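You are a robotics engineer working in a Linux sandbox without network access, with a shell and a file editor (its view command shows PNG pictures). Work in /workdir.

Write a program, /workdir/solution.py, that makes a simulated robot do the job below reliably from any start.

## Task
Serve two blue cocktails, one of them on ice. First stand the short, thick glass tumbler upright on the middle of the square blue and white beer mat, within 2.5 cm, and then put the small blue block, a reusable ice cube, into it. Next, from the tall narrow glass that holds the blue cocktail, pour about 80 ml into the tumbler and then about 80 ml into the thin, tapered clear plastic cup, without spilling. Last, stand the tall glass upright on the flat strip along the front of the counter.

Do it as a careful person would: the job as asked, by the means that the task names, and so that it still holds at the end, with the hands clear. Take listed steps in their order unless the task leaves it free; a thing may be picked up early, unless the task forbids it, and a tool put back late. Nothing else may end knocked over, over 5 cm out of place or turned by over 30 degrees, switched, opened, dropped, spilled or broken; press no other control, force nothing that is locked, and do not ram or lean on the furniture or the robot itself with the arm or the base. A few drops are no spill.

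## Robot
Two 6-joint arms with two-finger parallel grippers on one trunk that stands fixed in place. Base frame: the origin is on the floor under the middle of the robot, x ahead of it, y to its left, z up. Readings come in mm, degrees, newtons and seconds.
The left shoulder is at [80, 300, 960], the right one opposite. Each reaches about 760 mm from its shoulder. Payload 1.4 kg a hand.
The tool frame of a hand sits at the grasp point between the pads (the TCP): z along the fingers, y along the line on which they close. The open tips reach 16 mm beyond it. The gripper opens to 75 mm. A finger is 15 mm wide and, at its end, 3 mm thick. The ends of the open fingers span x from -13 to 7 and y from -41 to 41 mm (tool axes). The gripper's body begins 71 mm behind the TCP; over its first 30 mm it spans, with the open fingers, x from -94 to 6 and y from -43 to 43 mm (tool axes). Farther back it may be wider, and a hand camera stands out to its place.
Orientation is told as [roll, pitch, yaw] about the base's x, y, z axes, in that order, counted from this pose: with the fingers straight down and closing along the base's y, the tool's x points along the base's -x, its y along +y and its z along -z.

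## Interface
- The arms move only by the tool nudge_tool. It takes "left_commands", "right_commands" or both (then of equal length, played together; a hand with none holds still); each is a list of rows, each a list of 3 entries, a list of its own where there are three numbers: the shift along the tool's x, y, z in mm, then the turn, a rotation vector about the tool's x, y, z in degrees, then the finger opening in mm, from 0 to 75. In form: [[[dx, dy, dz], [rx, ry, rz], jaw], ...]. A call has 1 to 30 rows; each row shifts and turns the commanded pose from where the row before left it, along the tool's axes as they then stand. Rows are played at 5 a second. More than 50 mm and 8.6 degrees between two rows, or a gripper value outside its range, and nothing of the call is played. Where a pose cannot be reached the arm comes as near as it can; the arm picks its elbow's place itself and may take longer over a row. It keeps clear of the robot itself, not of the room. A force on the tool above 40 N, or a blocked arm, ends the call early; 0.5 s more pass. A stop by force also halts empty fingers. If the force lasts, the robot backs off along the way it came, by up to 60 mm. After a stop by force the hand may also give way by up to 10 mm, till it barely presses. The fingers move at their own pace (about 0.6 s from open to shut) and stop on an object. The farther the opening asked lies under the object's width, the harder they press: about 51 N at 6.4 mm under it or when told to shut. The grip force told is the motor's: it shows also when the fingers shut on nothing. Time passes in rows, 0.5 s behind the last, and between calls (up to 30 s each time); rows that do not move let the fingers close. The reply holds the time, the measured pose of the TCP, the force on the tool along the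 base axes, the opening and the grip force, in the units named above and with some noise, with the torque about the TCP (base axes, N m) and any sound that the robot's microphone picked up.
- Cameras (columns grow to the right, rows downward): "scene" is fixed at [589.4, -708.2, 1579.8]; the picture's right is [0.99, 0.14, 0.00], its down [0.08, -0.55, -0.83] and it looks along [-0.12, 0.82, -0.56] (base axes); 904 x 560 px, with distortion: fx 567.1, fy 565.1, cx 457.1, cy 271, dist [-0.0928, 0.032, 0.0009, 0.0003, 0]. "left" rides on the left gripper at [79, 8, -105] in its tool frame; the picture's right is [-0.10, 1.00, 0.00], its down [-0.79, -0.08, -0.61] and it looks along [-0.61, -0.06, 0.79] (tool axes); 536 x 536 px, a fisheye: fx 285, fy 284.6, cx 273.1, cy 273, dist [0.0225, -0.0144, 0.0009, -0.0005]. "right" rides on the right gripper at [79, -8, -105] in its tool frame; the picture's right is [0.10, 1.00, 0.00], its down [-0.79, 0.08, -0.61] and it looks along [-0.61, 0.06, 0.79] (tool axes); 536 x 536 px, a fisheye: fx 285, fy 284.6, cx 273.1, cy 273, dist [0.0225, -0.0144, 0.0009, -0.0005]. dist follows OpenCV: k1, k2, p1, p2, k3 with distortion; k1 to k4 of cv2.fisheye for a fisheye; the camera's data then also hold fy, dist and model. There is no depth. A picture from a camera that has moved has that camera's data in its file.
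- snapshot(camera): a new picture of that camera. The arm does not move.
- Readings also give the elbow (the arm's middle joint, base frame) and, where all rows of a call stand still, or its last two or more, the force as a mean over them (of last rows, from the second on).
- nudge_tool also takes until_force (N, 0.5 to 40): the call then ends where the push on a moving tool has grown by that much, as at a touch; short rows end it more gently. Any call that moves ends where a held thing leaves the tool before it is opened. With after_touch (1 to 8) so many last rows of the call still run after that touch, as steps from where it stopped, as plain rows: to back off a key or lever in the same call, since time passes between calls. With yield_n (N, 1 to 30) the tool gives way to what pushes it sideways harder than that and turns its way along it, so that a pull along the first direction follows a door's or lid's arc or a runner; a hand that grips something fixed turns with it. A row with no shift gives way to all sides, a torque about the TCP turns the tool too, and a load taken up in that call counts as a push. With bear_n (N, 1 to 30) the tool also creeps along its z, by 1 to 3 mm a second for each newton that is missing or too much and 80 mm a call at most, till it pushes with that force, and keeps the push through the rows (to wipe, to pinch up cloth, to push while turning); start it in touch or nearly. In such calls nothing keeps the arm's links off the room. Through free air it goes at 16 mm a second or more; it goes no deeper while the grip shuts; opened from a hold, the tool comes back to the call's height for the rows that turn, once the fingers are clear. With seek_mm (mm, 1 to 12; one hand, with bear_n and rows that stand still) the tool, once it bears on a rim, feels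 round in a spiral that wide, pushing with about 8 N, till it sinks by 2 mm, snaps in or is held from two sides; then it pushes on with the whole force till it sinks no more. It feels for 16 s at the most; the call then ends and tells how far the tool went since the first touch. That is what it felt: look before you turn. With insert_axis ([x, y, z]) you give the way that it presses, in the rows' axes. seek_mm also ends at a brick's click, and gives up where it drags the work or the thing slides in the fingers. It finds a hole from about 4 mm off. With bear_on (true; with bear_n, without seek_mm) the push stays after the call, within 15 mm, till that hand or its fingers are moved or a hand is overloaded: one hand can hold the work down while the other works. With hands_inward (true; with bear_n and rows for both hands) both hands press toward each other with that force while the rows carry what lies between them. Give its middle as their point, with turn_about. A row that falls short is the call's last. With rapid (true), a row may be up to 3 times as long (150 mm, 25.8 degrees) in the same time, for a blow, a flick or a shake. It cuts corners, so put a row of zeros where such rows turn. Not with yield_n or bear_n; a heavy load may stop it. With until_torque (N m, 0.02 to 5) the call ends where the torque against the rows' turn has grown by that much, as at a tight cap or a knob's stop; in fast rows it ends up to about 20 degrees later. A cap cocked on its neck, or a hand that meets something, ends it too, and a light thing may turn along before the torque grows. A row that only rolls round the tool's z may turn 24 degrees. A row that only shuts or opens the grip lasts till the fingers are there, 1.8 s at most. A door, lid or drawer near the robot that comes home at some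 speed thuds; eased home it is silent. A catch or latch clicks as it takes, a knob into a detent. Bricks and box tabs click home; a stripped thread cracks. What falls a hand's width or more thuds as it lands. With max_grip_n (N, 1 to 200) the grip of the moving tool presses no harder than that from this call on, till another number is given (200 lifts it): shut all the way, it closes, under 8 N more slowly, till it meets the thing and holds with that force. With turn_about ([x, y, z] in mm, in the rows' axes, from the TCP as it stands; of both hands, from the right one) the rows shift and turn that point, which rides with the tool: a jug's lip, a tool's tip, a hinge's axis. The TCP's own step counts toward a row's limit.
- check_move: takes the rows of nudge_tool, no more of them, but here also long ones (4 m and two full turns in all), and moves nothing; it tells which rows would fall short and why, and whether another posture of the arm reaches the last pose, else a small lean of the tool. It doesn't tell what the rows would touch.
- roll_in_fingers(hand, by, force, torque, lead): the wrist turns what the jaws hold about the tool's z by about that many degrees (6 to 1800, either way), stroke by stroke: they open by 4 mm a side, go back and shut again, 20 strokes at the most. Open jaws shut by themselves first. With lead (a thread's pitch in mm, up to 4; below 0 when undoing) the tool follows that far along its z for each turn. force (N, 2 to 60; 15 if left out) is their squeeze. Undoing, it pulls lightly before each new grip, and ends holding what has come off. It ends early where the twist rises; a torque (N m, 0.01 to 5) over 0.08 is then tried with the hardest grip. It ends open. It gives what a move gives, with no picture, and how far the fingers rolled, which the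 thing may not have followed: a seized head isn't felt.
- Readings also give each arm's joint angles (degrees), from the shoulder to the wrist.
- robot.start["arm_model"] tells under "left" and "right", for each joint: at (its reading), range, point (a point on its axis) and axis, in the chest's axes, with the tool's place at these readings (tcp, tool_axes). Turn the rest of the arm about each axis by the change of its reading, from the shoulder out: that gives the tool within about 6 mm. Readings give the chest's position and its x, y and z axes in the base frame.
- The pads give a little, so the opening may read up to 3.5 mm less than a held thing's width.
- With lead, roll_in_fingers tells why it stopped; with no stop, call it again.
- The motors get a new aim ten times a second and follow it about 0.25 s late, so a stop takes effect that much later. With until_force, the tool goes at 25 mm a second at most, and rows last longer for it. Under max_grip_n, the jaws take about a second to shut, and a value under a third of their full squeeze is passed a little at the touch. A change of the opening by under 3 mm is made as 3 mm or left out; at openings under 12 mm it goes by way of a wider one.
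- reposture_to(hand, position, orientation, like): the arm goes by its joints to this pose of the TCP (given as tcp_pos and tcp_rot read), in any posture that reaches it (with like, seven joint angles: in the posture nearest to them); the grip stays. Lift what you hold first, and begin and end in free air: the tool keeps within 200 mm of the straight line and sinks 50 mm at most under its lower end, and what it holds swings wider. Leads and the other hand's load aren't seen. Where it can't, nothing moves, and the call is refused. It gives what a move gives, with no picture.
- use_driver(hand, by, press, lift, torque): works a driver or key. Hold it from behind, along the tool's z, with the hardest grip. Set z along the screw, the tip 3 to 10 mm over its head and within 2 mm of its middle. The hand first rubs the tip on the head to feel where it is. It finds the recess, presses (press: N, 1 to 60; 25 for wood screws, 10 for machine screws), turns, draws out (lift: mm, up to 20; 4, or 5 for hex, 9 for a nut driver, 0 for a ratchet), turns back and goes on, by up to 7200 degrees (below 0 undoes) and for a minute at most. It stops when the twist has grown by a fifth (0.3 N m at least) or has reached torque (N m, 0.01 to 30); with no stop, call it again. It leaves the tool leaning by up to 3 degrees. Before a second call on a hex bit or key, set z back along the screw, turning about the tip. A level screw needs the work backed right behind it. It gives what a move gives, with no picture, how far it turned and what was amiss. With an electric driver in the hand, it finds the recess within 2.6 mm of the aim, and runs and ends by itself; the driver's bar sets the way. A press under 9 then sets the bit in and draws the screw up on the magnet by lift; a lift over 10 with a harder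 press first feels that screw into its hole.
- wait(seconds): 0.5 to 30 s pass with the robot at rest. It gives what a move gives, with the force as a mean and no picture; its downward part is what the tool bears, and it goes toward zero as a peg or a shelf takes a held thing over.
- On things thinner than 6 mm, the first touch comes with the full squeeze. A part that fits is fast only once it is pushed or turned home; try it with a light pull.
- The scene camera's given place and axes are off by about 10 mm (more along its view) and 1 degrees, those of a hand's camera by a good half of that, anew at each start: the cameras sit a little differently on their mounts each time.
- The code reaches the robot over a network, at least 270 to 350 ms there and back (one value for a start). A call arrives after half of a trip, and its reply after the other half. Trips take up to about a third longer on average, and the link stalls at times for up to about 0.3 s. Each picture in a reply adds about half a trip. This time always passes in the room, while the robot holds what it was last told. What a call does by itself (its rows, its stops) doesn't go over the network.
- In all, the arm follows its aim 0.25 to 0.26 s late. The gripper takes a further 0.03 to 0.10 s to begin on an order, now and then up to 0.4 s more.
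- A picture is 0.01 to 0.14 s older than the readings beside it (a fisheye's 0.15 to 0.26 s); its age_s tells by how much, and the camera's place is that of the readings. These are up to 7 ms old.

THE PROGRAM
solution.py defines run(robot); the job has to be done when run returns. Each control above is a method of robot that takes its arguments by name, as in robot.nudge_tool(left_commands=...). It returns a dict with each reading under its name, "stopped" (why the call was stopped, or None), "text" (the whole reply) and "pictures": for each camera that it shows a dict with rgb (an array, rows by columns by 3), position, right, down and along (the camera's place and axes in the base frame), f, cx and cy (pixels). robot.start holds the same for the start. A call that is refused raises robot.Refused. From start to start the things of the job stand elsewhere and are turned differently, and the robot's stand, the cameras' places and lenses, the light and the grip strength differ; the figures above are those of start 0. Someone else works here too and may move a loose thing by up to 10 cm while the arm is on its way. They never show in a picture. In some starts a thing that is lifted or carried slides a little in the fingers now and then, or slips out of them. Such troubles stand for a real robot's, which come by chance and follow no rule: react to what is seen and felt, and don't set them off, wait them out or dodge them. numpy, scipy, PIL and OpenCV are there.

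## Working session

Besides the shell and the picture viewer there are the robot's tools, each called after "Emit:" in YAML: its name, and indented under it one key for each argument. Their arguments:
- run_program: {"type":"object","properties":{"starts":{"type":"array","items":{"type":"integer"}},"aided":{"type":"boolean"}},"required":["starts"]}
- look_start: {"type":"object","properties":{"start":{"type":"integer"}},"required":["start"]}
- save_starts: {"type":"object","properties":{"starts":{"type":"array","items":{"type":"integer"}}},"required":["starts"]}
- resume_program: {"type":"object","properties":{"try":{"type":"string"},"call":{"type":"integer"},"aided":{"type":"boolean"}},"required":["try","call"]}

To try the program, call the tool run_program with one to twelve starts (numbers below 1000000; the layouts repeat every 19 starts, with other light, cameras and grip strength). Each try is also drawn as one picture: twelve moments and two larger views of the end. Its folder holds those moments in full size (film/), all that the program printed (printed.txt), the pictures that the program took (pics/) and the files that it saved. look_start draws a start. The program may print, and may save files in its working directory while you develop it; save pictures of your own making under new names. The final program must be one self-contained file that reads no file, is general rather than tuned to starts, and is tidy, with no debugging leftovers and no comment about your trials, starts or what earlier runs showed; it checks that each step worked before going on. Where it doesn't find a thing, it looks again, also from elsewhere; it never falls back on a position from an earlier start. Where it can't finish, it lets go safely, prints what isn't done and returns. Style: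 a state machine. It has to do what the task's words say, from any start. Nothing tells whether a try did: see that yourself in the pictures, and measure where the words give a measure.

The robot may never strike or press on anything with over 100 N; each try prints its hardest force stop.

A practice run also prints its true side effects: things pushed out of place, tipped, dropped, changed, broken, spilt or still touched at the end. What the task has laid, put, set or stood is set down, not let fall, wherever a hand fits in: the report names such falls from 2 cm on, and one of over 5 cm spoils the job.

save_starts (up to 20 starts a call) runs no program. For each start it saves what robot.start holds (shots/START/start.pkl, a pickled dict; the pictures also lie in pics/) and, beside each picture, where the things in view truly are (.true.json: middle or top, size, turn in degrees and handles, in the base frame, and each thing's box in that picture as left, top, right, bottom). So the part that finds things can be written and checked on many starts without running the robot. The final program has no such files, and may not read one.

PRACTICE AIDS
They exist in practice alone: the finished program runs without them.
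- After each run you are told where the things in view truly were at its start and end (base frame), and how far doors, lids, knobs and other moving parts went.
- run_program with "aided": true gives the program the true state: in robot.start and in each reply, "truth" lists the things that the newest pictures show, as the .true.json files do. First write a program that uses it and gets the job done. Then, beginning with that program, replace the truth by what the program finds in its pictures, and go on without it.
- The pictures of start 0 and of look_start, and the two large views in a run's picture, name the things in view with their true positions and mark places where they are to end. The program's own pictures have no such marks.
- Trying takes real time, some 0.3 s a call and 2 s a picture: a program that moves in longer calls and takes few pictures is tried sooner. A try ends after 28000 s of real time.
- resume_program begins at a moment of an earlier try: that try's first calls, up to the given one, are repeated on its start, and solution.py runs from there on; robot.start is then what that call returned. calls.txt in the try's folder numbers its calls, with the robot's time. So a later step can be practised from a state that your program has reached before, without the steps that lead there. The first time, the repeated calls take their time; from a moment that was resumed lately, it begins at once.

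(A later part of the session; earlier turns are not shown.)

```bash
cd /workdir && ls dev runs | tr '\n' ' ' && cat dev/tseat.py dev/tseat2.py dev/fake.py
```

```text
dev: base0.py bundle.py calls.py cam.py cdata.py devlog.py e1.py e2.py e3.py e4.py e5.py e6.py fake.py fingerfit.py gdata.py kin.py mk.sh mont.py notes.sh runv.py show.py tcube.py tcup.py tcup2.py tcup3.py tcup4.py tcup5.py tcup6.py tfit.py tgap.py thand.py theld.py tice.py tlev.py tlev2.py tplan.py tpose.py tpre.py tprof.py truepose.py tscan.py tscene.py tscore.py tseat.py tseat2.py tstiff.py ttip.py tunwrap.py util.py  runs: 002_start0 003_start0 004_start0 007_start0 007_start12 007_start14 008_start0 008_start1 008_start17 008_start5 009_start0 009_start10 009_start11 009_start13 009_start15 009_start2 009_start3 009_start4 009_start6 009_start7 009_start8 009_start9 010_start8 011_start1 011_start12 011_start13 011_start14 011_start15 011_start16 011_start18 011_start2 011_start5 011_start6 011_start8 011_start9 """the held tumbler: where does its floor ring show?"""
from runv import *
m=module(); ims=[]; D=[]
for run in sorted(glob.glob('/workdir/runs/0[01][91]_start*')):
    for r,h,v,T in replay(m,run,lambda r:r['call']=='snapshot' and r['kw']['camera']!='scene' and r['n']<200 and (r['hands'][r['kw']['camera']]['load'] or [0])[0]=='tumbler'):
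        D.append((run.split('/')[-1],r['n'],h.masked(h.in_tool_axes(v),h.width(),None),tuple(h.load),h.width()))
for d in D: d[2].eye=None
pickle.dump([(a,b,dict(v.__dict__),l,w) for a,b,v,l,w in D],open('/tmp/seat.pkl','wb'))
for run,n,v,l,w in D:
    L=m.Load(*l); best=[]
    class Ring(m.Vessel): pass
    def pose_for(x):
        s=m.turn([0,x[2],0]); return s@L.foot+[x[0],x[3],x[1]],s@L.axes
    x,_,sc=m.fit_outline(v,m.TUMBLER,pose_for,np.zeros(4),np.array([8,8,8,1.]),(24,16,10,4,2,1.5))
    for rr in np.arange(28,40,.5):
        for z in np.arange(4,22,.5):
            px=v.project(m.posed(rr*m.heading(np.arange(72)*5.)+z*m.UP,*pose_for(x)))
            best.append((m.sample(v.channels['dark'],px[None]).mean(),rr,z))
    print(run,n,'pitch',L.pitch,'w',L.width,w,'rim %.2f'%sc,x.round(1),'floor',max(best)[1:])
    im=big(v,1); dots(im,v.project(m.posed(m.TUMBLER.outline(None)[0][::3],*pose_for(x))),1,r=.9); ims.append(label(im[::-1,::-1][200:,60:460],run[2:]+' %d'%n))
ims=ims[12:24]; ims+=[0*ims[0]]*(-len(ims)%4)
cv2.imwrite('/tmp/a.png',np.vstack([np.hstack(ims[i:i+4]) for i in range(0,len(ims),4)])[...,::-1])
from runv import *
m=module(); ims=[]
ring=m.Vessel(radius=33,height=float(sys.argv[2]),ring=float(sys.argv[1]),line_width=2.0,contrast=.15); ring.lowest_view=5; O=[]
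for run,n,d,l,w in pickle.load(open('/tmp/seat.pkl','rb')):
    v=m.View.__new__(m.View); v.__dict__.update(d); L=m.Load(*l); t0=time.time()
    up=L.axes[:,2]; A=np.stack([np.cross([0,1,0],up),[0,1,0],up],1)
    v.position,v.axes=(v.position-L.foot)@A,A.T@v.axes
    S=[m.fit(v,ring,p) for p in ring.candidates(v,m.around(np.zeros(3),16),np.arange(-24,7,3.),3)]; s=max(S,key=lambda s:s.score)
    log=pickle.load(open('runs/'+run+'/log.pkl','rb')); T={}; e=None
    for r in log:
        for t in r.get('truth',[]): T[t['name']]=t
        if r['n']>n and 'place_tumbler' not in r['tag']: e=np.array(T['tumbler']['centre'])-T['beer mat']['centre']; break
        if r['n']>n and 'grip' in r['tag']: H=r['hands'][list(r['kw'])[0][:-9]]; az=m.bearing(H['aim'][1][:,1])-90
    print(run,n,'pitch',L.pitch,'side %+d'%np.sign(L.foot[1]),'w',L.width,w,'%.2f'%s.score,s.place[:3].round(1),s.tilt.round(1),'placed',(e@m.turn([0,0,az]))[:2].round(0),'%.1fs'%(time.time()-t0)); O.append([*s.place[:3],*s.tilt])
    im=big(v,1); dots(im,drawn(m,ring,v,s.place,s.tilt)[1][::3],1,r=.9); ims.append(label(im[::-1,::-1][200:,60:460],run[2:]+' %d'%n))
print(np.median(O,0))
ims=ims[12:24]; ims+=[0*ims[0]]*(-len(ims)%4)
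cv2.imwrite('/tmp/a.png',np.vstack([np.hstack(ims[i:i+4]) for i in range(0,len(ims),4)])[...,::-1])
"""kinematic dry run without pictures: perception replaced by the truth"""
import sys; sys.path.insert(0,'/workdir/dev')
from truepose import *
from scipy.spatial.transform import Rotation as Ro
def dry(s,rng=None,verbose=False):
    m=module(); d,T=shot(s); TR={n:tplace(T[NM[n]]) for n in m.SHAPES}
    if rng is not None:
        for _ in range(100):
            n=rng.choice(['mat','cube','glass','tumbler']); p=TR[n]+np.r_[rng.uniform(30,100)*m.heading(rng.uniform(0,360)),rng.uniform(0,90)]
            if TR['cup'][0]-295<p[0]<TR['cup'][0]-75 and all(m.flat_distance(p,TR[o])>m.SHAPES[n].radius+m.SHAPES[o].radius+15 for o in TR if o!=n): TR[n]=p; break
    class R:
        Refused=KeyError; start=d; t=0; pics=0; hold=0
        def __init__(s): s.r=dict(d); s.P={h:(np.array(d[h+'_tcp_pos']),Ro.from_euler('xyz',d[h+'_tcp_rot'],degrees=True).as_matrix()@m.FINGERS_DOWN) for h in('left','right')}
        def nudge_tool(s,**kw):
            (k,rows),=[(k,v) for k,v in kw.items() if k.endswith('commands')]; h=k[:-9]; p,A=s.P[h]; assert 1<=len(rows)<=30
            H=J.crew.hands[h=='right']
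            for a,b,w in rows:
                assert np.linalg.norm(a)<50 and np.linalg.norm(b)<8.6,(a,b); p=p+A@a; A=A@m.turn(b)
                e=H.arm.ease(H.arm.posture(p,A)[0])
                if e<-3: print('   ease',s_,round(e,1),p)
            s.P[h]=p,A; s.t+=len(rows)*.2+.8; s.r=dict(s.r,stopped=None,time=s.t)
            if H.load: p,A=H.arm.pose(H.arm.posture(p,A)[0]+H.arm.give(p,A,H.weight,H.centre))
            s.r[h+'_tcp_pos']=p; s.r[h+'_tcp_rot']=Ro.from_matrix(A@m.FINGERS_DOWN).as_euler('xyz',degrees=True)
            if w<1:
                if not H.load: n=min(('tumbler','cube','glass'),key=lambda n:np.linalg.norm(J.world.top(n)-p) if n in J.world.places else 1e9); s.hold={'tumbler':4,'cube':43,'glass':61}[n]
                w=s.hold
            s.r[h+'_grip_width']=w; return s.r
        def wait(s,seconds): s.t+=seconds; return s.r
    s_=s; r=R(); J=m.Job(r); W=J.world; states=[]
    def see(n):
        W.put(n,W.places.get(n,TR[n]),5)
    def glance(c):
        r.pics+=1
        for n in TR:
            if n!='cup' and n not in W.confirmed: see(n)
    def observe(c,wanted=None):
        r.pics+=1; f=set(); p,A=c.hand.pose()
        for n in list(W.places):
            a,b,e=c.planner.sights(c.hand,p[None],A[None],n,W.places[n])
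            if n==wanted or a>.6 and b<450 and e>m.SHAPES[n].lowest_view: f.add(n); see(n)
            if n==wanted and verbose: print('   look',n,a,b,e)
        W.confirmed|=f; return None,f
    m.Crew.glance=glance; m.Crew.observe=observe; m.Hand.calibrate=lambda h:True; m.Hand.look=lambda h:None
    m.Shape.candidates=lambda sh,*a:[TR[n] for n in TR if m.SHAPES[n] is sh]; m.Cube.candidates=m.Shape.candidates
    m.Crew.spot=lambda c,v,n,*a:(see(n),True)[1]
    V=[200]; m.Hand.locate_load=lambda *a:None; m.Hand.in_tool_axes=lambda *a:None
    class CU:
        def __init__(s,v): pass
        def locate(s,l,*a): return l,1
        def volume(s,l,*a):
            if J.tipped is not None: V[0]=min(V[0],m.capacity(l.tilt(J.tipped)-2.5))
            return V[0],1
    m.CloseUp=CU; m.fit=lambda *a:m.Sighting(0,0,0,1)
    def ice(j): j.iced=True; return j.choose()
    m.Job.check_ice=ice; SB=[]; rec=m.Job.recover
    m.Job.recover=lambda j:(SB.append(1),rec(j))[1]
    mv=m.Hand.move
    def mv2(h,*a,**k):
        mv(h,*a,**k); r.r[h.name+'_tcp_pos']=h.aim[0]; r.r[h.name+'_tcp_rot']=Ro.from_matrix(h.aim[1]@m.FINGERS_DOWN).as_euler('xyz',degrees=True)
    m.Hand.move=mv2
    pick=m.Crew.pick
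    def pick2(c,n,o): pick(c,n,o); states.append('%s:%s%d'%(n,c.hand.name[0],c.hand.load.pitch))
    m.Crew.pick=pick2
    room=m.Job.room_for_fingers
    def room2(j,pose,o):
        x=room(j,pose,o); states.append('fall %d'%((pose[0]+pose[1]@j.crew.hand.load.foot)[2]-x-916)); return x
    m.Job.room_for_fingers=room2
    t0=time.time(); J.run(); print(s,'t %.0f pics %d cpu %.1f'%(r.t,r.pics,time.time()-t0),states,'setbacks',len(SB),{k:round(v) for k,v in J.served.items()},{n:TR[n][:2].round().tolist() for n in TR} if SB else '')
if __name__=='__main__':
    seed=int(sys.argv[1])
    for s in [int(a) for a in sys.argv[2:]] or range(19): dry(s,np.random.default_rng(seed*100+s) if seed else None,len(sys.argv)>2)
```

```bash
cd /workdir && cat dev/notes.sh dev/show.py dev/calls.py dev/tscore.py dev/ttip.py; dev/notes.sh 'SETBACK|END' runs/011*
```

```text
#!/bin/bash
# notes.sh pattern runs...
p=$1; shift
for r in "$@"; do echo "### $r"; sed 's/np.float64//g; s/\[ */[/g; s/  */ /g; s/\([0-9]\.[0-9][0-9]\)[0-9]*/\1/g' $r/notes.txt | grep -E "$p" | cut -c1-200; done
"""show.py name run:n,n,n run:n ...: pictures with the mapped outline of a thing"""
from runv import *
m=module(); name=sys.argv[1]; ims=[]
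for a,(r,h,v,T) in ((a.split(':')[0],x) for a in sys.argv[2:] for x in replay(m,'runs/'+a.split(':')[0],lambda r:str(r['n']) in a.split(':')[1].split(','))):
    if h: print(a,r['n'],'aim-pose',*[x.round(1) for x in h.error()],'trim',r['hands'][h.name]['trim'].round(1))
    im=big(v,1); p=r['places'].get(name)
    if p is not None:
        W,px,_=drawn(m,m.SHAPES[name],v,p); dots(im,px[::3],1,r=.8)
    im[v.usable==0]=im[v.usable==0]*.75
    im=im[::-1,::-1] if h else im[:536,184:720]
    ims.append(label(im,'%s #%d'%(a,r['n'])))
c=min(len(ims),3); ims+=[0*ims[0]]*(-len(ims)%c)
cv2.imwrite('/tmp/a.png',np.vstack([np.hstack(ims[i:i+c]) for i in range(0,len(ims),c)])[...,::-1])
"""calls.py run from to: the readings of some calls"""
from util import *
m=module(); log=pickle.load(open('/workdir/runs/'+sys.argv[1]+'/log.pkl','rb')); np.set_printoptions(precision=1)
for r in log[int(sys.argv[2]):int(sys.argv[3])+1]:
    if r['call']=='snapshot': print(r['n'],'snap',r['kw']['camera'],[ (t['name'][:4],np.round(t['centre']).tolist()) for t in r.get('truth',[]) if t['name'] in sys.argv[4:]]); continue
    c=list(r['kw'])[0][:-9] if r['call']=='nudge_tool' else c; H=r['hands'][c]; p=np.array(r[c+'_tcp_pos'])
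    print(r['n'],'t%.0f'%r['time'],r['tag'].split('/')[-1][:9],c[0],len(r['kw'].get(c+'_commands',[])),'pos',p,'cmd-pos',H['command'][0]-p,'F',np.array(r[c+'_contact_force']),'w',r[c+'_grip_width'],'g',r[c+'_gripper_force'],(r['stopped'] or '')[:40],[ (t['name'][:4],np.round(t['centre']).tolist()) for t in r.get('truth',[]) if t['name'] in sys.argv[4:]] or '')
"""scores of sightings, right and wrong"""
from util import *
import re,collections
S=collections.defaultdict(list)
for run in sorted(sum([glob.glob('/workdir/runs/'+a+'*') for a in sys.argv[1:]],[])):
    for l in open(run+'/notes.txt'):
        x=re.match(r'#(\d+) t\d+\s+saw (\w+) (\w+) score ([\d.]+) z ([-\d.]+) tilt \[(.*?)\] d (\d+) map-true \[(.*?)\]',l)
        if not x or int(x[1])>200: continue
        e=np.linalg.norm([float(a) for a in x[8].split()]); 
        if e>30 and e<400 : print('  wrong',run[-11:],x[1],x[2],x[3],x[4],x[5],'e %.0f'%e); continue
        S[x[2]=='scene',x[3]].append((float(x[4]),float(x[5])))
for k in sorted(S):
    a=np.array(S[k]); print('scene' if k[0] else 'hand',k[1],len(a),'score pct',np.percentile(a[:,0],[0,2,5,10,25,50]),'|z|',np.percentile(abs(a[:,1]),[50,90,100]))
"""each pour: aimed tilt, reached tilt, changes of the glass's seat and of the offsets"""
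from util import *
from scipy.spatial.transform import Rotation as Ro
import re
m=module()
for run in sorted(glob.glob('/workdir/runs/'+sys.argv[1]+'*')):
    log=pickle.load(open(run+'/log.pkl','rb')); out=[]; ref=None
    for i,r in enumerate(log):
        if r['call']!='wait' or 'tip_glass' not in r['tag']: continue
        c=[c for c in r['hands'] if r['hands'][c]['load']][0]; H=r['hands'][c]; L=m.Load(*H['load'])
        R0=type('R',(),{})(); R0.start=dict(log[0]); R0.start['pictures']={c:load(f'{run}/pics/000_{c}.png')}
        h=m.Hand(R0,c,1 if c=='left' else -1); h.reading=r; h.offsets=H['offsets']; A=h.pose()[1]
        j=next(j for j in range(i,len(log)) if log[j]['volume']!=r['volume']); V=log[j]['volume']; L2=m.Load(*log[j]['hands'][c]['load'])
        ref=ref or (L,H['offsets']); h.offsets=ref[1]; fixed=ref[0].tilt(h.pose()[1]); b=m.brimming_tilt(V)
        out.append('%3.0f>%3.0f e%+.1f lag %.1f %.1f fix %.1f'%(r['volume'],V,L.tilt(A)-L.tilt(H['aim'][1]),L.tilt(A)-b,L2.tilt(A)-b,fixed-b))
    if out: print(run.split('/')[-1][4:].ljust(8),' | '.join(out))
### runs/011_start1
#133 t318 END {'tumbler': (84.20), 'cup': (75.24)} 37.07
### runs/011_start12
#38 t106 SETBACK the cup can't be found
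#68 t202 SETBACK the cup can't be found
#221 t553 END {'tumbler': (73.66), 'cup': (78.47)} 38.88
### runs/011_start13
#140 t334 END {'tumbler': (75.86), 'cup': (77.28)} 40.70
### runs/011_start14
#137 t316 END {'tumbler': (89.68), 'cup': (82.28)} 25.62
### runs/011_start15
#137 t282 SETBACK the right hand has no free way
#146 t300 SETBACK the right hand has no free way
#155 t317 SETBACK the right hand has no free way
#164 t335 SETBACK the right hand has no free way
#173 t366 END {'tumbler': 0.0, 'cup': 0.0} None
### runs/011_start16
#137 t319 END {'tumbler': (79.88), 'cup': (84.29)} 41.91
### runs/011_start18
#91 t176 SETBACK the right hand was stopped: stopped in row 10 (right hand): the arm was blocked; the commanded pose is now the measured one
#146 t326 END {'tumbler': (80.50), 'cup': (77.83)} 38.88
### runs/011_start2
#147 t348 END {'tumbler': (85.73), 'cup': (73.96)} 36.46
### runs/011_start5
#141 t321 END {'tumbler': (78.76), 'cup': (84.78)} 31.94
### runs/011_start6
#30 t62 SETBACK the left hand was stopped: stopped in row 11 (left hand): the held thing left the tool; the commanded pose is now the measured one
#112 t222 SETBACK the right hand was stopped: stopped in row 10 (right hand): the arm was blocked; the commanded pose is now the measured one
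#117 t233 SETBACK the right hand was stopped: stopped in row 13 (right hand): the arm was blocked; the commanded pose is now the measured one
#173 t386 END {'tumbler': (81.03), 'cup': (77.05)} 35.26
### runs/011_start8
#87 t177 SETBACK the right hand has no free way
#92 t189 SETBACK the right hand has no free way
#97 t200 SETBACK the right hand has no free way
#102 t211 SETBACK the right hand has no free way
#108 t230 END {'tumbler': 0.0, 'cup': 0.0} None
### runs/011_start9
#143 t339 END {'tumbler': (79.59), 'cup': (93.34)} 20.23
```

```bash
cd /workdir && cat dev/runv.py dev/util.py; dev/notes.sh '^#([0-9]|[1-7][0-9]) ' runs/011_start12 | grep -E 'cup|search' | head -70
```

```text
from truepose import *
import copy
def replay(m,run,want=lambda r:True):
    """yields (record, hand, view, truth) for each picture of a run, with the hand's state as it was"""
    log=pickle.load(open(run+'/log.pkl','rb')); T={}
    class R: pass
    r0=R(); r0.start=dict(log[0]); r0.start['pictures']={c:load(f'{run}/pics/000_{c}.png') for c in('left','right')}
    H={'left':m.Hand(r0,'left',1),'right':m.Hand(r0,'right',-1)}; last=log[0]
    fs=iter([f for f in sorted(glob.glob(run+'/pics/*.png'),key=lambda f:int(os.path.basename(f).split('_')[0])) if not os.path.basename(f).startswith('000_')])
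    for i,r in enumerate(log):
        for t in r.get('truth',[]): T[t['name']]=t
        if 'left_tcp_pos' in r: last=r
        if i==0 or not r['pictures']: continue
        F={c:next(fs) for c in r['pictures']}
        if not want(r): continue
        c,f=list(F.items())[0]; assert c in os.path.basename(f),(c,f); r['file']=f
        pic=load(f); nxt=log[min(i+1,len(log)-1)]; r['next']=nxt
        class Rob:
            def snapshot(s,camera): return {'pictures':{camera:pic}}
        if c=='scene':
            sc=m.SceneCamera(Rob()); sc.offsets=nxt['scene']; yield r,None,sc.look(),dict(T); continue
        h=H[c]; S=r['hands'][c]; h.robot=Rob(); h.reading=last; h.offsets=nxt['hands'][c]['offsets']; h.mount=log[-1]['hands'][c]['mount']; h.opening=S['opening']
        h.load=S['load'] and m.Load(*S['load']); h.aim=S['aim']
        yield r,h,h.look(),dict(T)
import sys,os,json,glob,pickle,time,types
import numpy as np, cv2
np.set_printoptions(precision=2,suppress=True,linewidth=220)
def build(upto='zz'):
    fs=[f for f in sorted(glob.glob('/workdir/src/*.py')) if os.path.basename(f)<=upto]
    return ''.join(open(f).read() for f in fs)
def module(upto='zz'):
    src=build(upto); open('/tmp/built.py','w').write(src)
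    m=types.ModuleType('sol'); exec(compile(src,'/tmp/built.py','exec'),m.__dict__); return m
from cam import load,runpics,save,curves,circ,seg,rpy2R,R2rpy
def shot(s):
    d=pickle.load(open(f'/workdir/shots/{s}/start.pkl','rb'))
    T={t['name']:t for t in json.load(open(f'/workdir/shots/{s}/pics/000_scene.true.json'))['things']}
    return d,T
def shots(): return sorted(int(os.path.basename(p)) for p in glob.glob('/workdir/shots/*'))
def big(v,S=2): return cv2.resize(np.clip(v.rgb,0,255).astype(np.uint8),None,fx=S,fy=S,interpolation=cv2.INTER_CUBIC)
def dots(im,uv,S=2,col=(255,0,0),r=1):
    for p in np.reshape(uv,(-1,2)):
        if np.all(np.abs(p)<5000): cv2.circle(im,tuple(np.round(((p+.5)*S-.5)*16).astype(int)),int(r*16),col,-1,cv2.LINE_AA,4)
    return im
def label(im,t):
    im=np.ascontiguousarray(im); cv2.putText(im,str(t),(3,13),0,0.45,(255,255,0),1,cv2.LINE_AA); return im
def drawn(m,shape,v,place,tilt=(0,0)):
    fr=m.turn([tilt[0],tilt[1],0])@m.turn([0,0,place[3]]); hub=shape.height*m.UP
    loc,tan=shape.outline((v.position-place[:3]-hub)@fr+hub); W=(loc-hub)@fr.T+hub+place[:3]
    px=v.project(W); return W,px,m.across(v.project(W+.1*tan@fr.T)-px)
#5 t7 -- search glass
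#7 t12 -- search tumbler
#10 t18 -- search cup
#13 t27 miss right cup span 260
#16 t35 miss left cup span 260
#19 t43 miss right cup span 260
#21 t49 miss right cup span 260
#24 t60 miss left cup span 260
#27 t70 miss right cup span 260
#30 t81 miss left cup span 260
#32 t88 miss left cup span 260
#35 t97 miss right cup span 260
#38 t106 miss left cup span 260
#38 t106 SETBACK the cup can't be found
#40 t112 -- search cup
#43 t121 miss right cup span 260
#46 t131 miss left cup span 260
#49 t139 miss right cup span 260
#51 t147 miss right cup span 260
#54 t156 miss left cup span 260
#57 t167 miss right cup span 260
#60 t177 miss left cup span 260
#63 t187 miss right cup span 260
#65 t193 miss right cup span 260
#68 t202 miss left cup span 260
#68 t202 SETBACK the cup can't be found
#70 t207 -- search cup
#73 t215 saw right cup score 0.79 z -4.9 tilt [0.8 -0.6] d 311 map-true [-0.7 2. ]
```

```bash
cd /workdir && cat > dev/tcup7.py <<'E'
from runv import *
m=module(); ims=[]; run='runs/'+sys.argv[1]
for r,h,v,T in replay(m,run,lambda r:r['call']=='snapshot' and r['kw']['camera']!='scene' and 'search' in r['tag']):
    if 'plastic cup' not in T: continue
    p=tplace(T['plastic cup']); px=v.project(p[None,:3]+75*m.UP)
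    d=v.position-p[:3]-75*m.UP
    if not v.sees(px)[0] or np.linalg.norm(d)>450: continue
    S=m.find(v,m.CUP,m.around(p,40),m.CUP.lifts,30,p)
    S2=m.find(v,m.CUP,m.around(p+[40,30,0,0],130),m.CUP.lifts,30)
    print(r['n'],h.name,'d %.0f slope %.0f'%(np.linalg.norm(d),np.degrees(np.arcsin(d[2]/np.linalg.norm(d)))),px.round(),[('%.2f'%s.score,(s.place-p)[:3].round()) for s in S[:1]],[('%.2f'%s.score,(s.place-p)[:3].round()) for s in S2[:2]])
    im=big(v,1); 
    if S: dots(im,drawn(m,m.CUP,v,S[0].place,S[0].tilt)[1][::6],1,r=.8)
    ims.append(label(im[::-1,::-1],r['n']))
ims=ims[:6]; ims+=[0*ims[0]]*(-len(ims)%3)
cv2.imwrite('/tmp/a.png',np.vstack([np.hstack(ims[i:i+3]) for i in range(0,len(ims),3)])[...,::-1])
E
python3 dev/tcup7.py 011_start12
```

```text
7 right d 435 slope 27 [[313. 204.]] [] [('0.64', array([-93.,  26.,   3.])), ('0.55', array([-107.,   22.,   12.]))]
13 right d 249 slope 38 [[397.  41.]] [('0.77', array([ 6.,  2., -1.]))] [('0.70', array([ 6.,  3., -2.])), ('0.70', array([ 6.,  3., -2.]))]
19 right d 360 slope 27 [[280. 223.]] [('0.90', array([ 1., -1., -2.]))] [('0.90', array([ 1., -1., -2.])), ('0.89', array([ 1., -1., -2.]))]
21 right d 311 slope 23 [[107.  97.]] [('0.69', array([ 1., -2., -3.]))] [('0.69', array([ 1., -2., -3.])), ('0.69', array([ 1., -2., -3.]))]
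27 right d 245 slope 26 [[432. 130.]] [('0.98', array([-1.,  1.,  0.]))] [('0.98', array([-1.,  1.,  0.])), ('0.98', array([-1.,  1.,  0.]))]
35 right d 428 slope 19 [[429. 316.]] [] [('0.42', array([-101.,  -11.,   -1.])), ('0.33', array([-58., -36., -12.]))]
43 right d 243 slope 34 [[277. 100.]] [('0.72', array([ 4.,  0., -2.]))] [('0.72', array([ 4.,  0., -2.])), ('0.72', array([ 4.,  0., -2.]))]
49 right d 423 slope 18 [[294. 275.]] [] [('0.33', array([-50.,  22.,  -7.])), ('0.31', array([-69.,  38., -10.]))]
51 right d 355 slope 25 [[134.  82.]] [('0.77', array([ 2., -5., -2.]))] [('0.77', array([ 1., -4., -2.])), ('0.76', array([ 1., -4., -2.]))]
57 right d 246 slope 31 [[447.  99.]] [('0.97', array([ 3., -1.,  0.]))] [('0.97', array([ 3., -1.,  0.])), ('0.97', array([ 3., -1.,  0.]))]
63 right d 433 slope 21 [[167. 205.]] [] [('0.33', array([-83.,  47., -21.]))]
65 right d 331 slope 26 [[388. 215.]] [('0.69', array([-4., -3., -2.]))] [('0.69', array([-4., -3., -2.])), ('0.68', array([-4., -3., -2.]))]
73 right d 260 slope 33 [[322. 102.]] [('0.78', array([ 1.,  2., -2.]))] [('0.78', array([ 1.,  2., -2.])), ('0.78', array([ 1.,  2., -2.]))]
```

View /tmp/a.png

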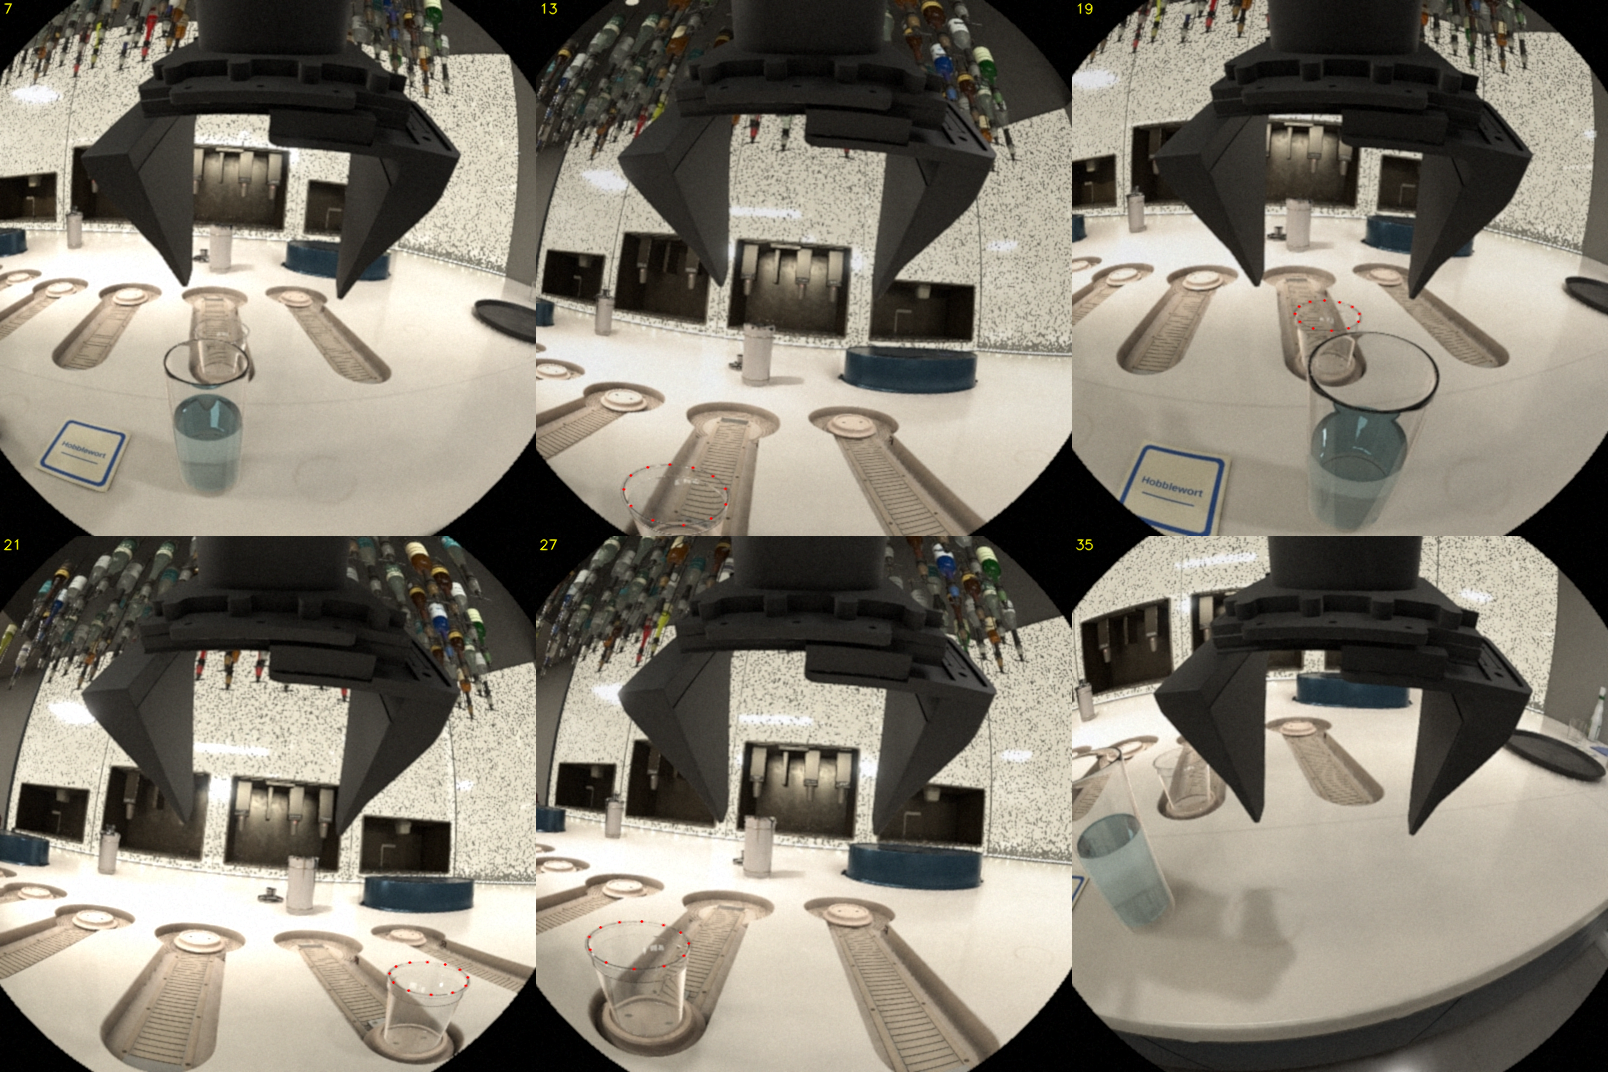

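```bash
cd /workdir && cat > dev/tcup8.py <<'E'
from runv import *
m=module(); k=int(sys.argv[1]); R=sorted(glob.glob('runs/011*')+glob.glob('runs/009*'))[k::2]
for run in R:
  out=[]
  for r,h,v,T in replay(m,run,lambda r:r['call']=='snapshot' and r['kw']['camera']!='scene' and 'search' in r['tag'] and r['n']<80):
    if 'plastic cup' not in T: continue
    p=tplace(T['plastic cup']); t0=time.time(); P=r['next']['places']; others=P.keys()-{'cup','mat'}
    for o in others-{'cube'}:
        ring=v.project(P[o][:3]+m.SHAPES[o].outline(None)[0]); cv2.polylines(v.usable,[np.rint(ring).astype(np.int32)],True,0,5)
    S=[s for s in m.find(v,m.CUP,m.WORK_AREA,m.CUP.lifts,30) if not any(m.flat_distance(s.place,P[o])<41+m.SHAPES[o].radius-22 for o in others)]
    g=max([s.score for s in S if m.flat_distance(s.place,p)<25],default=0); b=max([s.score for s in S if m.flat_distance(s.place,p)>=25],default=0)
    out.append('%d:%.0f/%.0f'%(r['n'],100*g,100*b)); dt=time.time()-t0
  print(run[5:],' '.join(out),'%.1fs'%dt,flush=True)
E
(python3 dev/tcup8.py 0 > /tmp/o0 &  python3 dev/tcup8.py 1 > /tmp/o1; wait); cat /tmp/o0 /tmp/o1
```

```text
009_start0 7:59/0 10:0/47 12:0/29 15:84/41 2.7s
009_start11 7:0/26 10:0/56 12:0/36 14:0/55 17:82/0 3.2s
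009_start15 7:0/40 9:0/37 11:0/41 14:0/37 17:94/49 39:0/33 4.7s
009_start3 7:0/43 9:0/41 11:0/31 13:98/0 1.9s
009_start6 7:0/41 10:0/34 12:0/37 15:62/34 18:0/36 20:0/43 22:0/36 25:0/48 28:0/47 31:0/41 33:0/45 36:0/49 39:0/41 42:0/46 47:81/39 3.1s
009_start8 7:0/33 10:0/49 12:0/30 14:0/37 17:98/0 3.1s
011_start1 7:0/27 10:0/46 12:0/32 14:0/27 17:86/40 3.0s
011_start13 7:0/44 9:76/36 11:42/0 13:98/55 6.4s
011_start15 7:0/32 10:0/44 12:0/30 14:0/40 17:82/60 2.1s
011_start18 7:0/46 9:0/35 11:0/33 13:0/36 15:90/0 3.1s
011_start5 7:84/0 9:0/44 11:0/31 13:0/33 15:72/36 16:78/34 2.3s
011_start8 7:0/32 10:0/30 12:0/35 14:0/22 16:0/46 19:102/36 3.3s
009_start10 7:0/18 10:0/26 12:0/46 15:86/41 1.9s
009_start13 7:0/40 9:0/44 11:0/28 13:88/68 5.8s
009_start2 7:0/29 9:0/36 11:0/38 13:78/34 2.5s
009_start4 7:0/25 10:0/41 13:56/0 15:100/70 2.2s
009_start7 7:0/33 10:0/47 12:0/28 14:0/43 17:90/59 2.5s
009_start9 7:24/0 10:0/49 11:0/41 14:94/29 2.2s
011_start12 7:0/28 10:0/0 13:73/58 16:0/43 19:91/0 21:69/0 24:0/42 27:98/0 30:0/41 32:0/47 35:0/25 38:0/44 43:72/0 46:0/30 49:0/29 51:76/37 54:0/40 57:97/0 60:0/43 63:0/36 65:74/0 68:0/41 73:78/0 2.6s
011_start14 7:0/23 10:0/43 12:0/23 14:0/32 17:79/36 3.6s
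011_start16 7:0/0 10:0/36 13:0/29 15:0/0 17:102/70 5.8s
011_start2 7:0/36 9:72/38 11:0/37 13:0/27 15:67/0 17:0/44 18:0/35 20:0/37 23:0/43 26:92/48 1.8s
011_start6 7:0/49 10:0/35 12:0/32 14:0/49 17:79/40 37:87/0 40:0/41 2.6s
011_start9 7:46/0 10:0/42 12:0/30 14:0/34 17:99/0 2.3s
```

```bash
cd /workdir && ls -la /tmp/seat.pkl && python3 dev/tseat2.py 32.3 9 | cut -c1-150
```

```text
-rw-r--r-- 1 agent agent 246530409 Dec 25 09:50 /tmp/seat.pkl
009_start0 35 pitch 52.0 side +1 w 6.8 6.2 0.67 [-0.7 -5.9 -1.4] [-3.5 -2. ] placed [ 2. -6.] 0.1s
009_start10 33 pitch 45.0 side +1 w 6.1 5.8 0.73 [-0.5 -2.1 -0.6] [ 0.3 -2.4] placed [-0. -4.] 0.1s
009_start11 32 pitch 52.0 side +1 w 7.2 7.0 0.73 [-2.4 -3.2  1. ] [-0.5 -2.8] placed [-2. -7.] 0.1s
009_start13 30 pitch 52.0 side +1 w 6.5 6.3 0.73 [ 0.9 -5.3 -1.3] [-2.7 -0.5] placed [-4. -6.] 0.1s
009_start15 55 pitch 52.0 side -1 w 5.9 5.5 0.69 [ 0.2  5.4 -0.5] [ 2.1 -3.1] placed [-4.  7.] 0.1s
009_start2 29 pitch 52.0 side -1 w 7.2 7.0 0.66 [-0.3  5.5 -1. ] [ 0.7 -2.1] placed [1. 4.] 0.1s
009_start3 28 pitch 45.0 side +1 w 6.1 5.8 0.72 [-2.1 -2.9  2.7] [ 0.4 -1.9] placed [-1. -5.] 0.1s
009_start4 30 pitch 60.0 side +1 w 9.0 8.8 0.70 [-0.3 -4.6  3.4] [-1.1 -5.9] placed [ 2. -6.] 0.1s
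009_start6 63 pitch 60.0 side +1 w 8.2 6.6 0.65 [ 1.4 -3.3  0.5] [-1.1 -3.7] placed [ 5. -3.] 0.1s
009_start7 31 pitch 45.0 side +1 w 5.5 5.5 0.70 [ 0.6 -0.8  0.2] [ 0.3 -2.3] placed [ 0. -2.] 0.1s
009_start8 31 pitch 60.0 side -1 w 6.7 6.7 0.64 [ 5.3  1.3 -1.7] [2.4 2. ] placed [0. 0.] 0.1s
009_start9 30 pitch 52.0 side +1 w 6.2 6.2 0.68 [ 0.2 -3.1  0.1] [-0.4 -3.6] placed [-3. -8.] 0.2s
011_start1 32 pitch 60.0 side +1 w 7.6 6.7 0.70 [-2.  -3.8 -0.1] [-1.4 -1.9] placed [-1. -6.] 0.1s
011_start12 88 pitch 52.0 side +1 w 6.6 5.9 0.72 [ 4.4 -5.5 -2.7] [-3.  -5.5] placed [ 11. -10.] 0.1s
011_start12 139 pitch 25.0 side -1 w 4.9 2.1 0.34 [-11.8   4.5 -17.3] [-1.8  5.1] placed [  8. -14.] 0.1s
011_start13 32 pitch 52.0 side -1 w 6.8 6.6 0.69 [-1.9  6.4 -0.6] [ 2.6 -1.8] placed [-2.  4.] 0.1s
011_start14 35 pitch 45.0 side -1 w 6.2 5.9 0.63 [ 0.4  4.  -0.3] [ 1.4 -3.8] placed [5. 2.] 0.1s
011_start15 32 pitch 52.0 side -1 w 6.6 5.5 0.58 [10.3  6.8 -0.2] [ 1.3 -6.4] placed [22.  2.] 0.1s
011_start15 57 pitch 60.0 side -1 w 9.0 8.6 0.71 [-1.5  6.3  0.3] [ 2.4 -3.8] placed [-1.  5.] 0.1s
011_start16 33 pitch 52.0 side -1 w 7.3 7.0 0.69 [-0.8  5.4  0.3] [ 2.3 -2.6] placed [-0.  3.] 0.1s
011_start18 37 pitch 45.0 side +1 w 5.8 5.8 0.74 [-2.  -4.9 -2.1] [-1.3 -1.5] placed [-1. -2.] 0.1s
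011_start2 41 pitch 52.0 side -1 w 7.0 6.8 0.67 [-4.   6.  -0.2] [ 3. -2.] placed [-5.  9.] 0.1s
011_start5 32 pitch 52.0 side -1 w 5.9 5.6 0.65 [ 4.1  5.5 -2.4] [ 2.1 -5. ] placed [6. 3.] 0.1s
011_start6 55 pitch 60.0 side +1 w 8.5 7.8 0.68 [-1.6 -5.3 -1. ] [-2.1 -3.3] placed [13. -3.] 0.1s
011_start8 35 pitch 60.0 side -1 w 7.0 6.7 0.64 [-2.4  6.1 -3. ] [ 2.1 -2.3] placed [3. 4.] 0.1s
011_start9 34 pitch 52.0 side +1 w 8.3 8.1 0.69 [-2.4 -3.5  0.3] [-0.8 -3.6] placed [-5. -8.] 0.1s
[-0.58 -1.43 -0.43  0.29 -2.47]
```

```bash
cd /workdir && python3 dev/ttip.py 011 | sed 's/ e[+-][0-9.]*//g' | cut -c1-170; python3 dev/ttip.py 009 | sed 's/ e[+-][0-9.]*//g' | cut -c1-170; dev/notes.sh 'level|located|GAUGE|TIP' runs/011_start9 runs/011_start14 | cut -c1-130
```

```text
start1   196>141 lag 1.9 1.8 fix 1.9 | 141>112 lag 1.5 1.6 fix 1.6 | 112> 63 lag 1.6 1.8 fix 1.6 |  63> 37 lag 2.6 2.6 fix 1.7
start12  192>138 lag 1.8 1.6 fix 1.8 | 138>119 lag 1.7 1.5 fix 2.1 | 117> 55 lag 0.6 2.4 fix 2.7 |  55> 39 lag 2.9 2.5 fix 2.2
start13  192>136 lag 1.8 1.7 fix 1.8 | 136>116 lag 1.7 1.7 fix 2.0 | 118> 63 lag 1.6 1.5 fix 1.8 |  63> 41 lag 1.7 1.5 fix 2.1
start14  192>143 lag 2.3 2.4 fix 2.3 | 143>102 lag 2.1 2.2 fix 1.8 | 108> 39 lag 0.6 1.3 fix 1.5 |  39> 26 lag 1.1 2.1 fix 2.0
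start16  206>156 lag 2.4 2.7 fix 2.4 | 156>126 lag 2.7 2.3 fix 2.4 | 126> 71 lag 2.0 2.8 fix 2.6 |  71> 42 lag 2.3 2.5 fix 2.2
start18  198>142 lag 1.6 1.5 fix 1.6 | 138>117 lag 1.2 1.3 fix 1.3 | 117> 68 lag 1.9 1.8 fix 2.0 |  68> 39 lag 2.4 2.2 fix 2.6
start2   195>131 lag 0.9 1.7 fix 0.9 | 130>109 lag 1.1 1.0 fix 0.9 | 110> 72 lag 3.0 1.9 fix 3.2 |  73> 36 lag 2.9 2.8 fix 3.4
start5   194>146 lag 2.0 2.1 fix 2.0 | 145>115 lag 2.4 2.0 fix 2.6 | 117> 61 lag 2.0 3.5 fix 3.4 |  59> 32 lag 3.0 3.4 fix 2.3
start6   195>140 lag 2.1 1.9 fix 2.1 | 136>114 lag 1.7 1.7 fix 1.9 | 112> 63 lag 2.3 1.8 fix 2.9 |  61> 35 lag 2.3 2.6 fix 3.5
start9   191>142 lag 2.2 2.3 fix 2.2 | 141>111 lag 2.4 2.7 fix 2.3 | 114> 58 lag 2.3 1.8 fix 3.4 |  58> 20 lag 0.1 1.2 fix 2.0
start0   196>156 lag 3.1 3.3 fix 3.1 | 156>114 lag 3.2 2.8 fix 2.8 | 113> 53 lag 1.9 1.6 fix 1.7 |  53> 50 lag 3.9 2.5 fix 3.7 |  50> 32 lag 2.8 2.6 fix 3.6
start10  201>156 lag 2.5 2.3 fix 2.5 | 156>119 lag 2.2 2.4 fix 2.4 | 120> 61 lag 1.4 1.7 fix 1.7 |  61> 39 lag 1.7 1.7 fix 1.4
start11  208>167 lag 3.0 2.0 fix 3.0 | 167>129 lag 2.2 2.4 fix 3.3 | 127> 64 lag 1.5 1.4 fix 1.2 |  64> 46 lag 1.5 1.6 fix 1.0
### runs/011_start9
#78 t154 located 0.75 shift [-1.6 0.1 3.1] grip 96.0 lean [0.3 -0.7 0. ]
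#87 t179 located 0.94 shift [6.4 0.1 4.7] grip 95.2 lean [-0.2 3.3 0. ]
#87 t179 level (191.30, 0.69) bounds (120, 320) expected None
#89 t183 located 0.94 shift [0. 0.2 -0.5] grip 95.0 lean [-0.3 3.3 0. ]
#89 t183 level (189.99, 0.67) bounds (120, 320) expected None
#89 t183 GAUGE V 190.7 {'tumbler': 0.0, 'cup': 0.0} lag 1.80
#95 t206 TIP had 72.03 plan -68.0 25.02
#96 t206 located 0.87 shift [0.2 -0.4 -0.4] grip 95.1 lean [-0.2 2.8 0. ]
#96 t206 level (142.12, 0.71) bounds (0, (202.65)) expected 136.99
#96 t206 GAUGE V 142.1 {'tumbler': (48.52), 'cup': 0.0} lag 2.35
#100 t215 located 0.88 shift [-0.1 0. 0.5] grip 95.1 lean [-0. 3.2 0. ]
#100 t215 level (141.48, 0.75) bounds ((122.12), (162.12)) expected 142.12
#100 t215 GAUGE V 141.5 {'tumbler': (49.16), 'cup': 0.0} lag 2.35
#106 t237 TIP had 75.46 plan -68.0 25.02
#107 t237 located 0.88 shift [-0.1 0.2 0.2] grip 95.1 lean [-0.5 3.2 0. ]
#107 t237 level (111.05, 0.81) bounds (0, (153.48)) expected 107.50
#107 t237 GAUGE V 111.1 {'tumbler': (79.59), 'cup': 0.0} lag 2.73
#111 t249 located 0.85 shift [0.3 0.2 5.1] grip 96.9 lean [-0.6 5.5 0. ]
#111 t249 level (113.57, 1.03) bounds ((91.05), (131.05)) expected 111.05
#111 t249 GAUGE V 113.6 {'tumbler': (79.59), 'cup': 0.0} lag 2.73
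#117 t273 TIP had 81.34 plan -68.0 4.18
#118 t273 located 0.86 shift [0.1 -0.3 -1.1] grip 96.7 lean [0.3 5.2 -0. ]
#118 t273 level (57.73, 0.74) bounds (0, (125.57)) expected 67.21
#120 t277 located 0.85 shift [-0.1 -0.1 0. ] grip 96.6 lean [0.1 5.2 -0. ]
#120 t277 level (57.73, 0.75) bounds (0, (125.57)) expected 65.71
#120 t277 GAUGE V 57.7 {'tumbler': (79.59), 'cup': (55.83)} lag 1.78
#124 t286 located 0.86 shift [0. 0. 0.2] grip 96.7 lean [0.3 5.2 -0. ]
#124 t286 level (57.73, 0.76) bounds ((37.73), (77.73)) expected 57.73
#124 t286 GAUGE V 57.7 {'tumbler': (79.59), 'cup': (55.83)} lag 1.78
#130 t310 TIP had 84.29 plan -68.0 4.16
#131 t310 located 0.86 shift [1.8 -0. 0.8] grip 98.6 lean [0.5 1.9 -0. ]
#131 t310 level (20.23, 0.66) bounds (0, (69.73)) expected 23.72
#131 t310 GAUGE V 20.2 {'tumbler': (79.59), 'cup': (93.34)} lag 1.22
### runs/011_start14
#76 t146 located 0.66 shift [-2.4 -0.5 3.8] grip 97.4 lean [0.5 -0.8 0. ]
#85 t169 located 0.91 shift [1.9 0.3 -5.9] grip 87.5 lean [0.1 -1. 0. ]
#85 t169 level (192.61, 0.70) bounds (120, 320) expected None
#87 t172 located 0.93 shift [-0. -0.3 -1.3] grip 87.2 lean [0.2 -1. 0. ]
#87 t172 level (191.30, 0.66) bounds (120, 320) expected None
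#87 t172 GAUGE V 192.0 {'tumbler': 0.0, 'cup': 0.0} lag 1.80
#93 t195 TIP had 72.01 plan -68.0 28.97
#94 t195 located 0.92 shift [0.1 0.2 0.3] grip 87.4 lean [0.2 -1.4 0. ]
#94 t195 level (143.40, 0.57) bounds (0, (203.96)) expected 137.40
#94 t195 GAUGE V 143.4 {'tumbler': (48.55), 'cup': 0.0} lag 2.44
#98 t204 located 0.92 shift [-0. 0.1 0.7] grip 87.6 lean [0.2 -1.1 0. ]
#98 t204 level (143.40, 0.59) bounds ((123.40), (163.40)) expected 143.40
#98 t204 GAUGE V 143.4 {'tumbler': (48.55), 'cup': 0.0} lag 2.44
#104 t226 TIP had 76.13 plan -68.0 28.97
#105 t226 located 0.91 shift [0. -0. -0.9] grip 87.4 lean [0.2 -1.4 0. ]
#105 t226 level (102.27, 0.61) bounds (0, (155.40)) expected 104.19
#105 t226 GAUGE V 102.3 {'tumbler': (89.68), 'cup': 0.0} lag 2.23
#109 t238 located 0.91 shift [0.2 -0.1 2.9] grip 88.2 lean [-0.3 -0.8 0. ]
#109 t238 level (107.91, 0.66) bounds ((82.27), (122.27)) expected 102.27
#109 t238 GAUGE V 107.9 {'tumbler': (89.68), 'cup': 0.0} lag 2.23
#115 t261 TIP had 81.97 plan 68.0 8.49
#116 t261 located 0.91 shift [0.1 0.3 -0.3] grip 88.3 lean [0.3 -1.1 0. ]
#116 t261 level (39.49, 0.80) bounds (0, (119.91)) expected 46.94
#116 t261 GAUGE V 39.5 {'tumbler': (89.68), 'cup': (68.42)} lag 1.26
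#120 t270 located 0.90 shift [-0.2 0.4 0.3] grip 88.1 lean [-0.6 -0.7 0. ]
#120 t270 level (39.49, 0.84) bounds ((19.49), (59.49)) expected 39.49
#120 t270 GAUGE V 39.5 {'tumbler': (89.68), 'cup': (68.42)} lag 1.26
#126 t292 TIP had 84.45 plan 68.0 8.47
#127 t292 located 0.92 shift [0. -0.4 -0.6] grip 88.0 lean [0.3 -1.2 0. ]
#127 t292 level (25.62, 0.68) bounds (0, (51.49)) expected 20.24
#127 t292 GAUGE V 25.6 {'tumbler': (89.68), 'cup': (82.28)} lag 2.10Traceback (most recent call last):
  File "/workdir/dev/ttip.py", line 13, in <module>
    j=next(j for j in range(i,len(log)) if log[j]['volume']!=r['volume']); V=log[j]['volume']; L2=m.Load(*log[j]['hands'][c]['load'])
StopIteration
```

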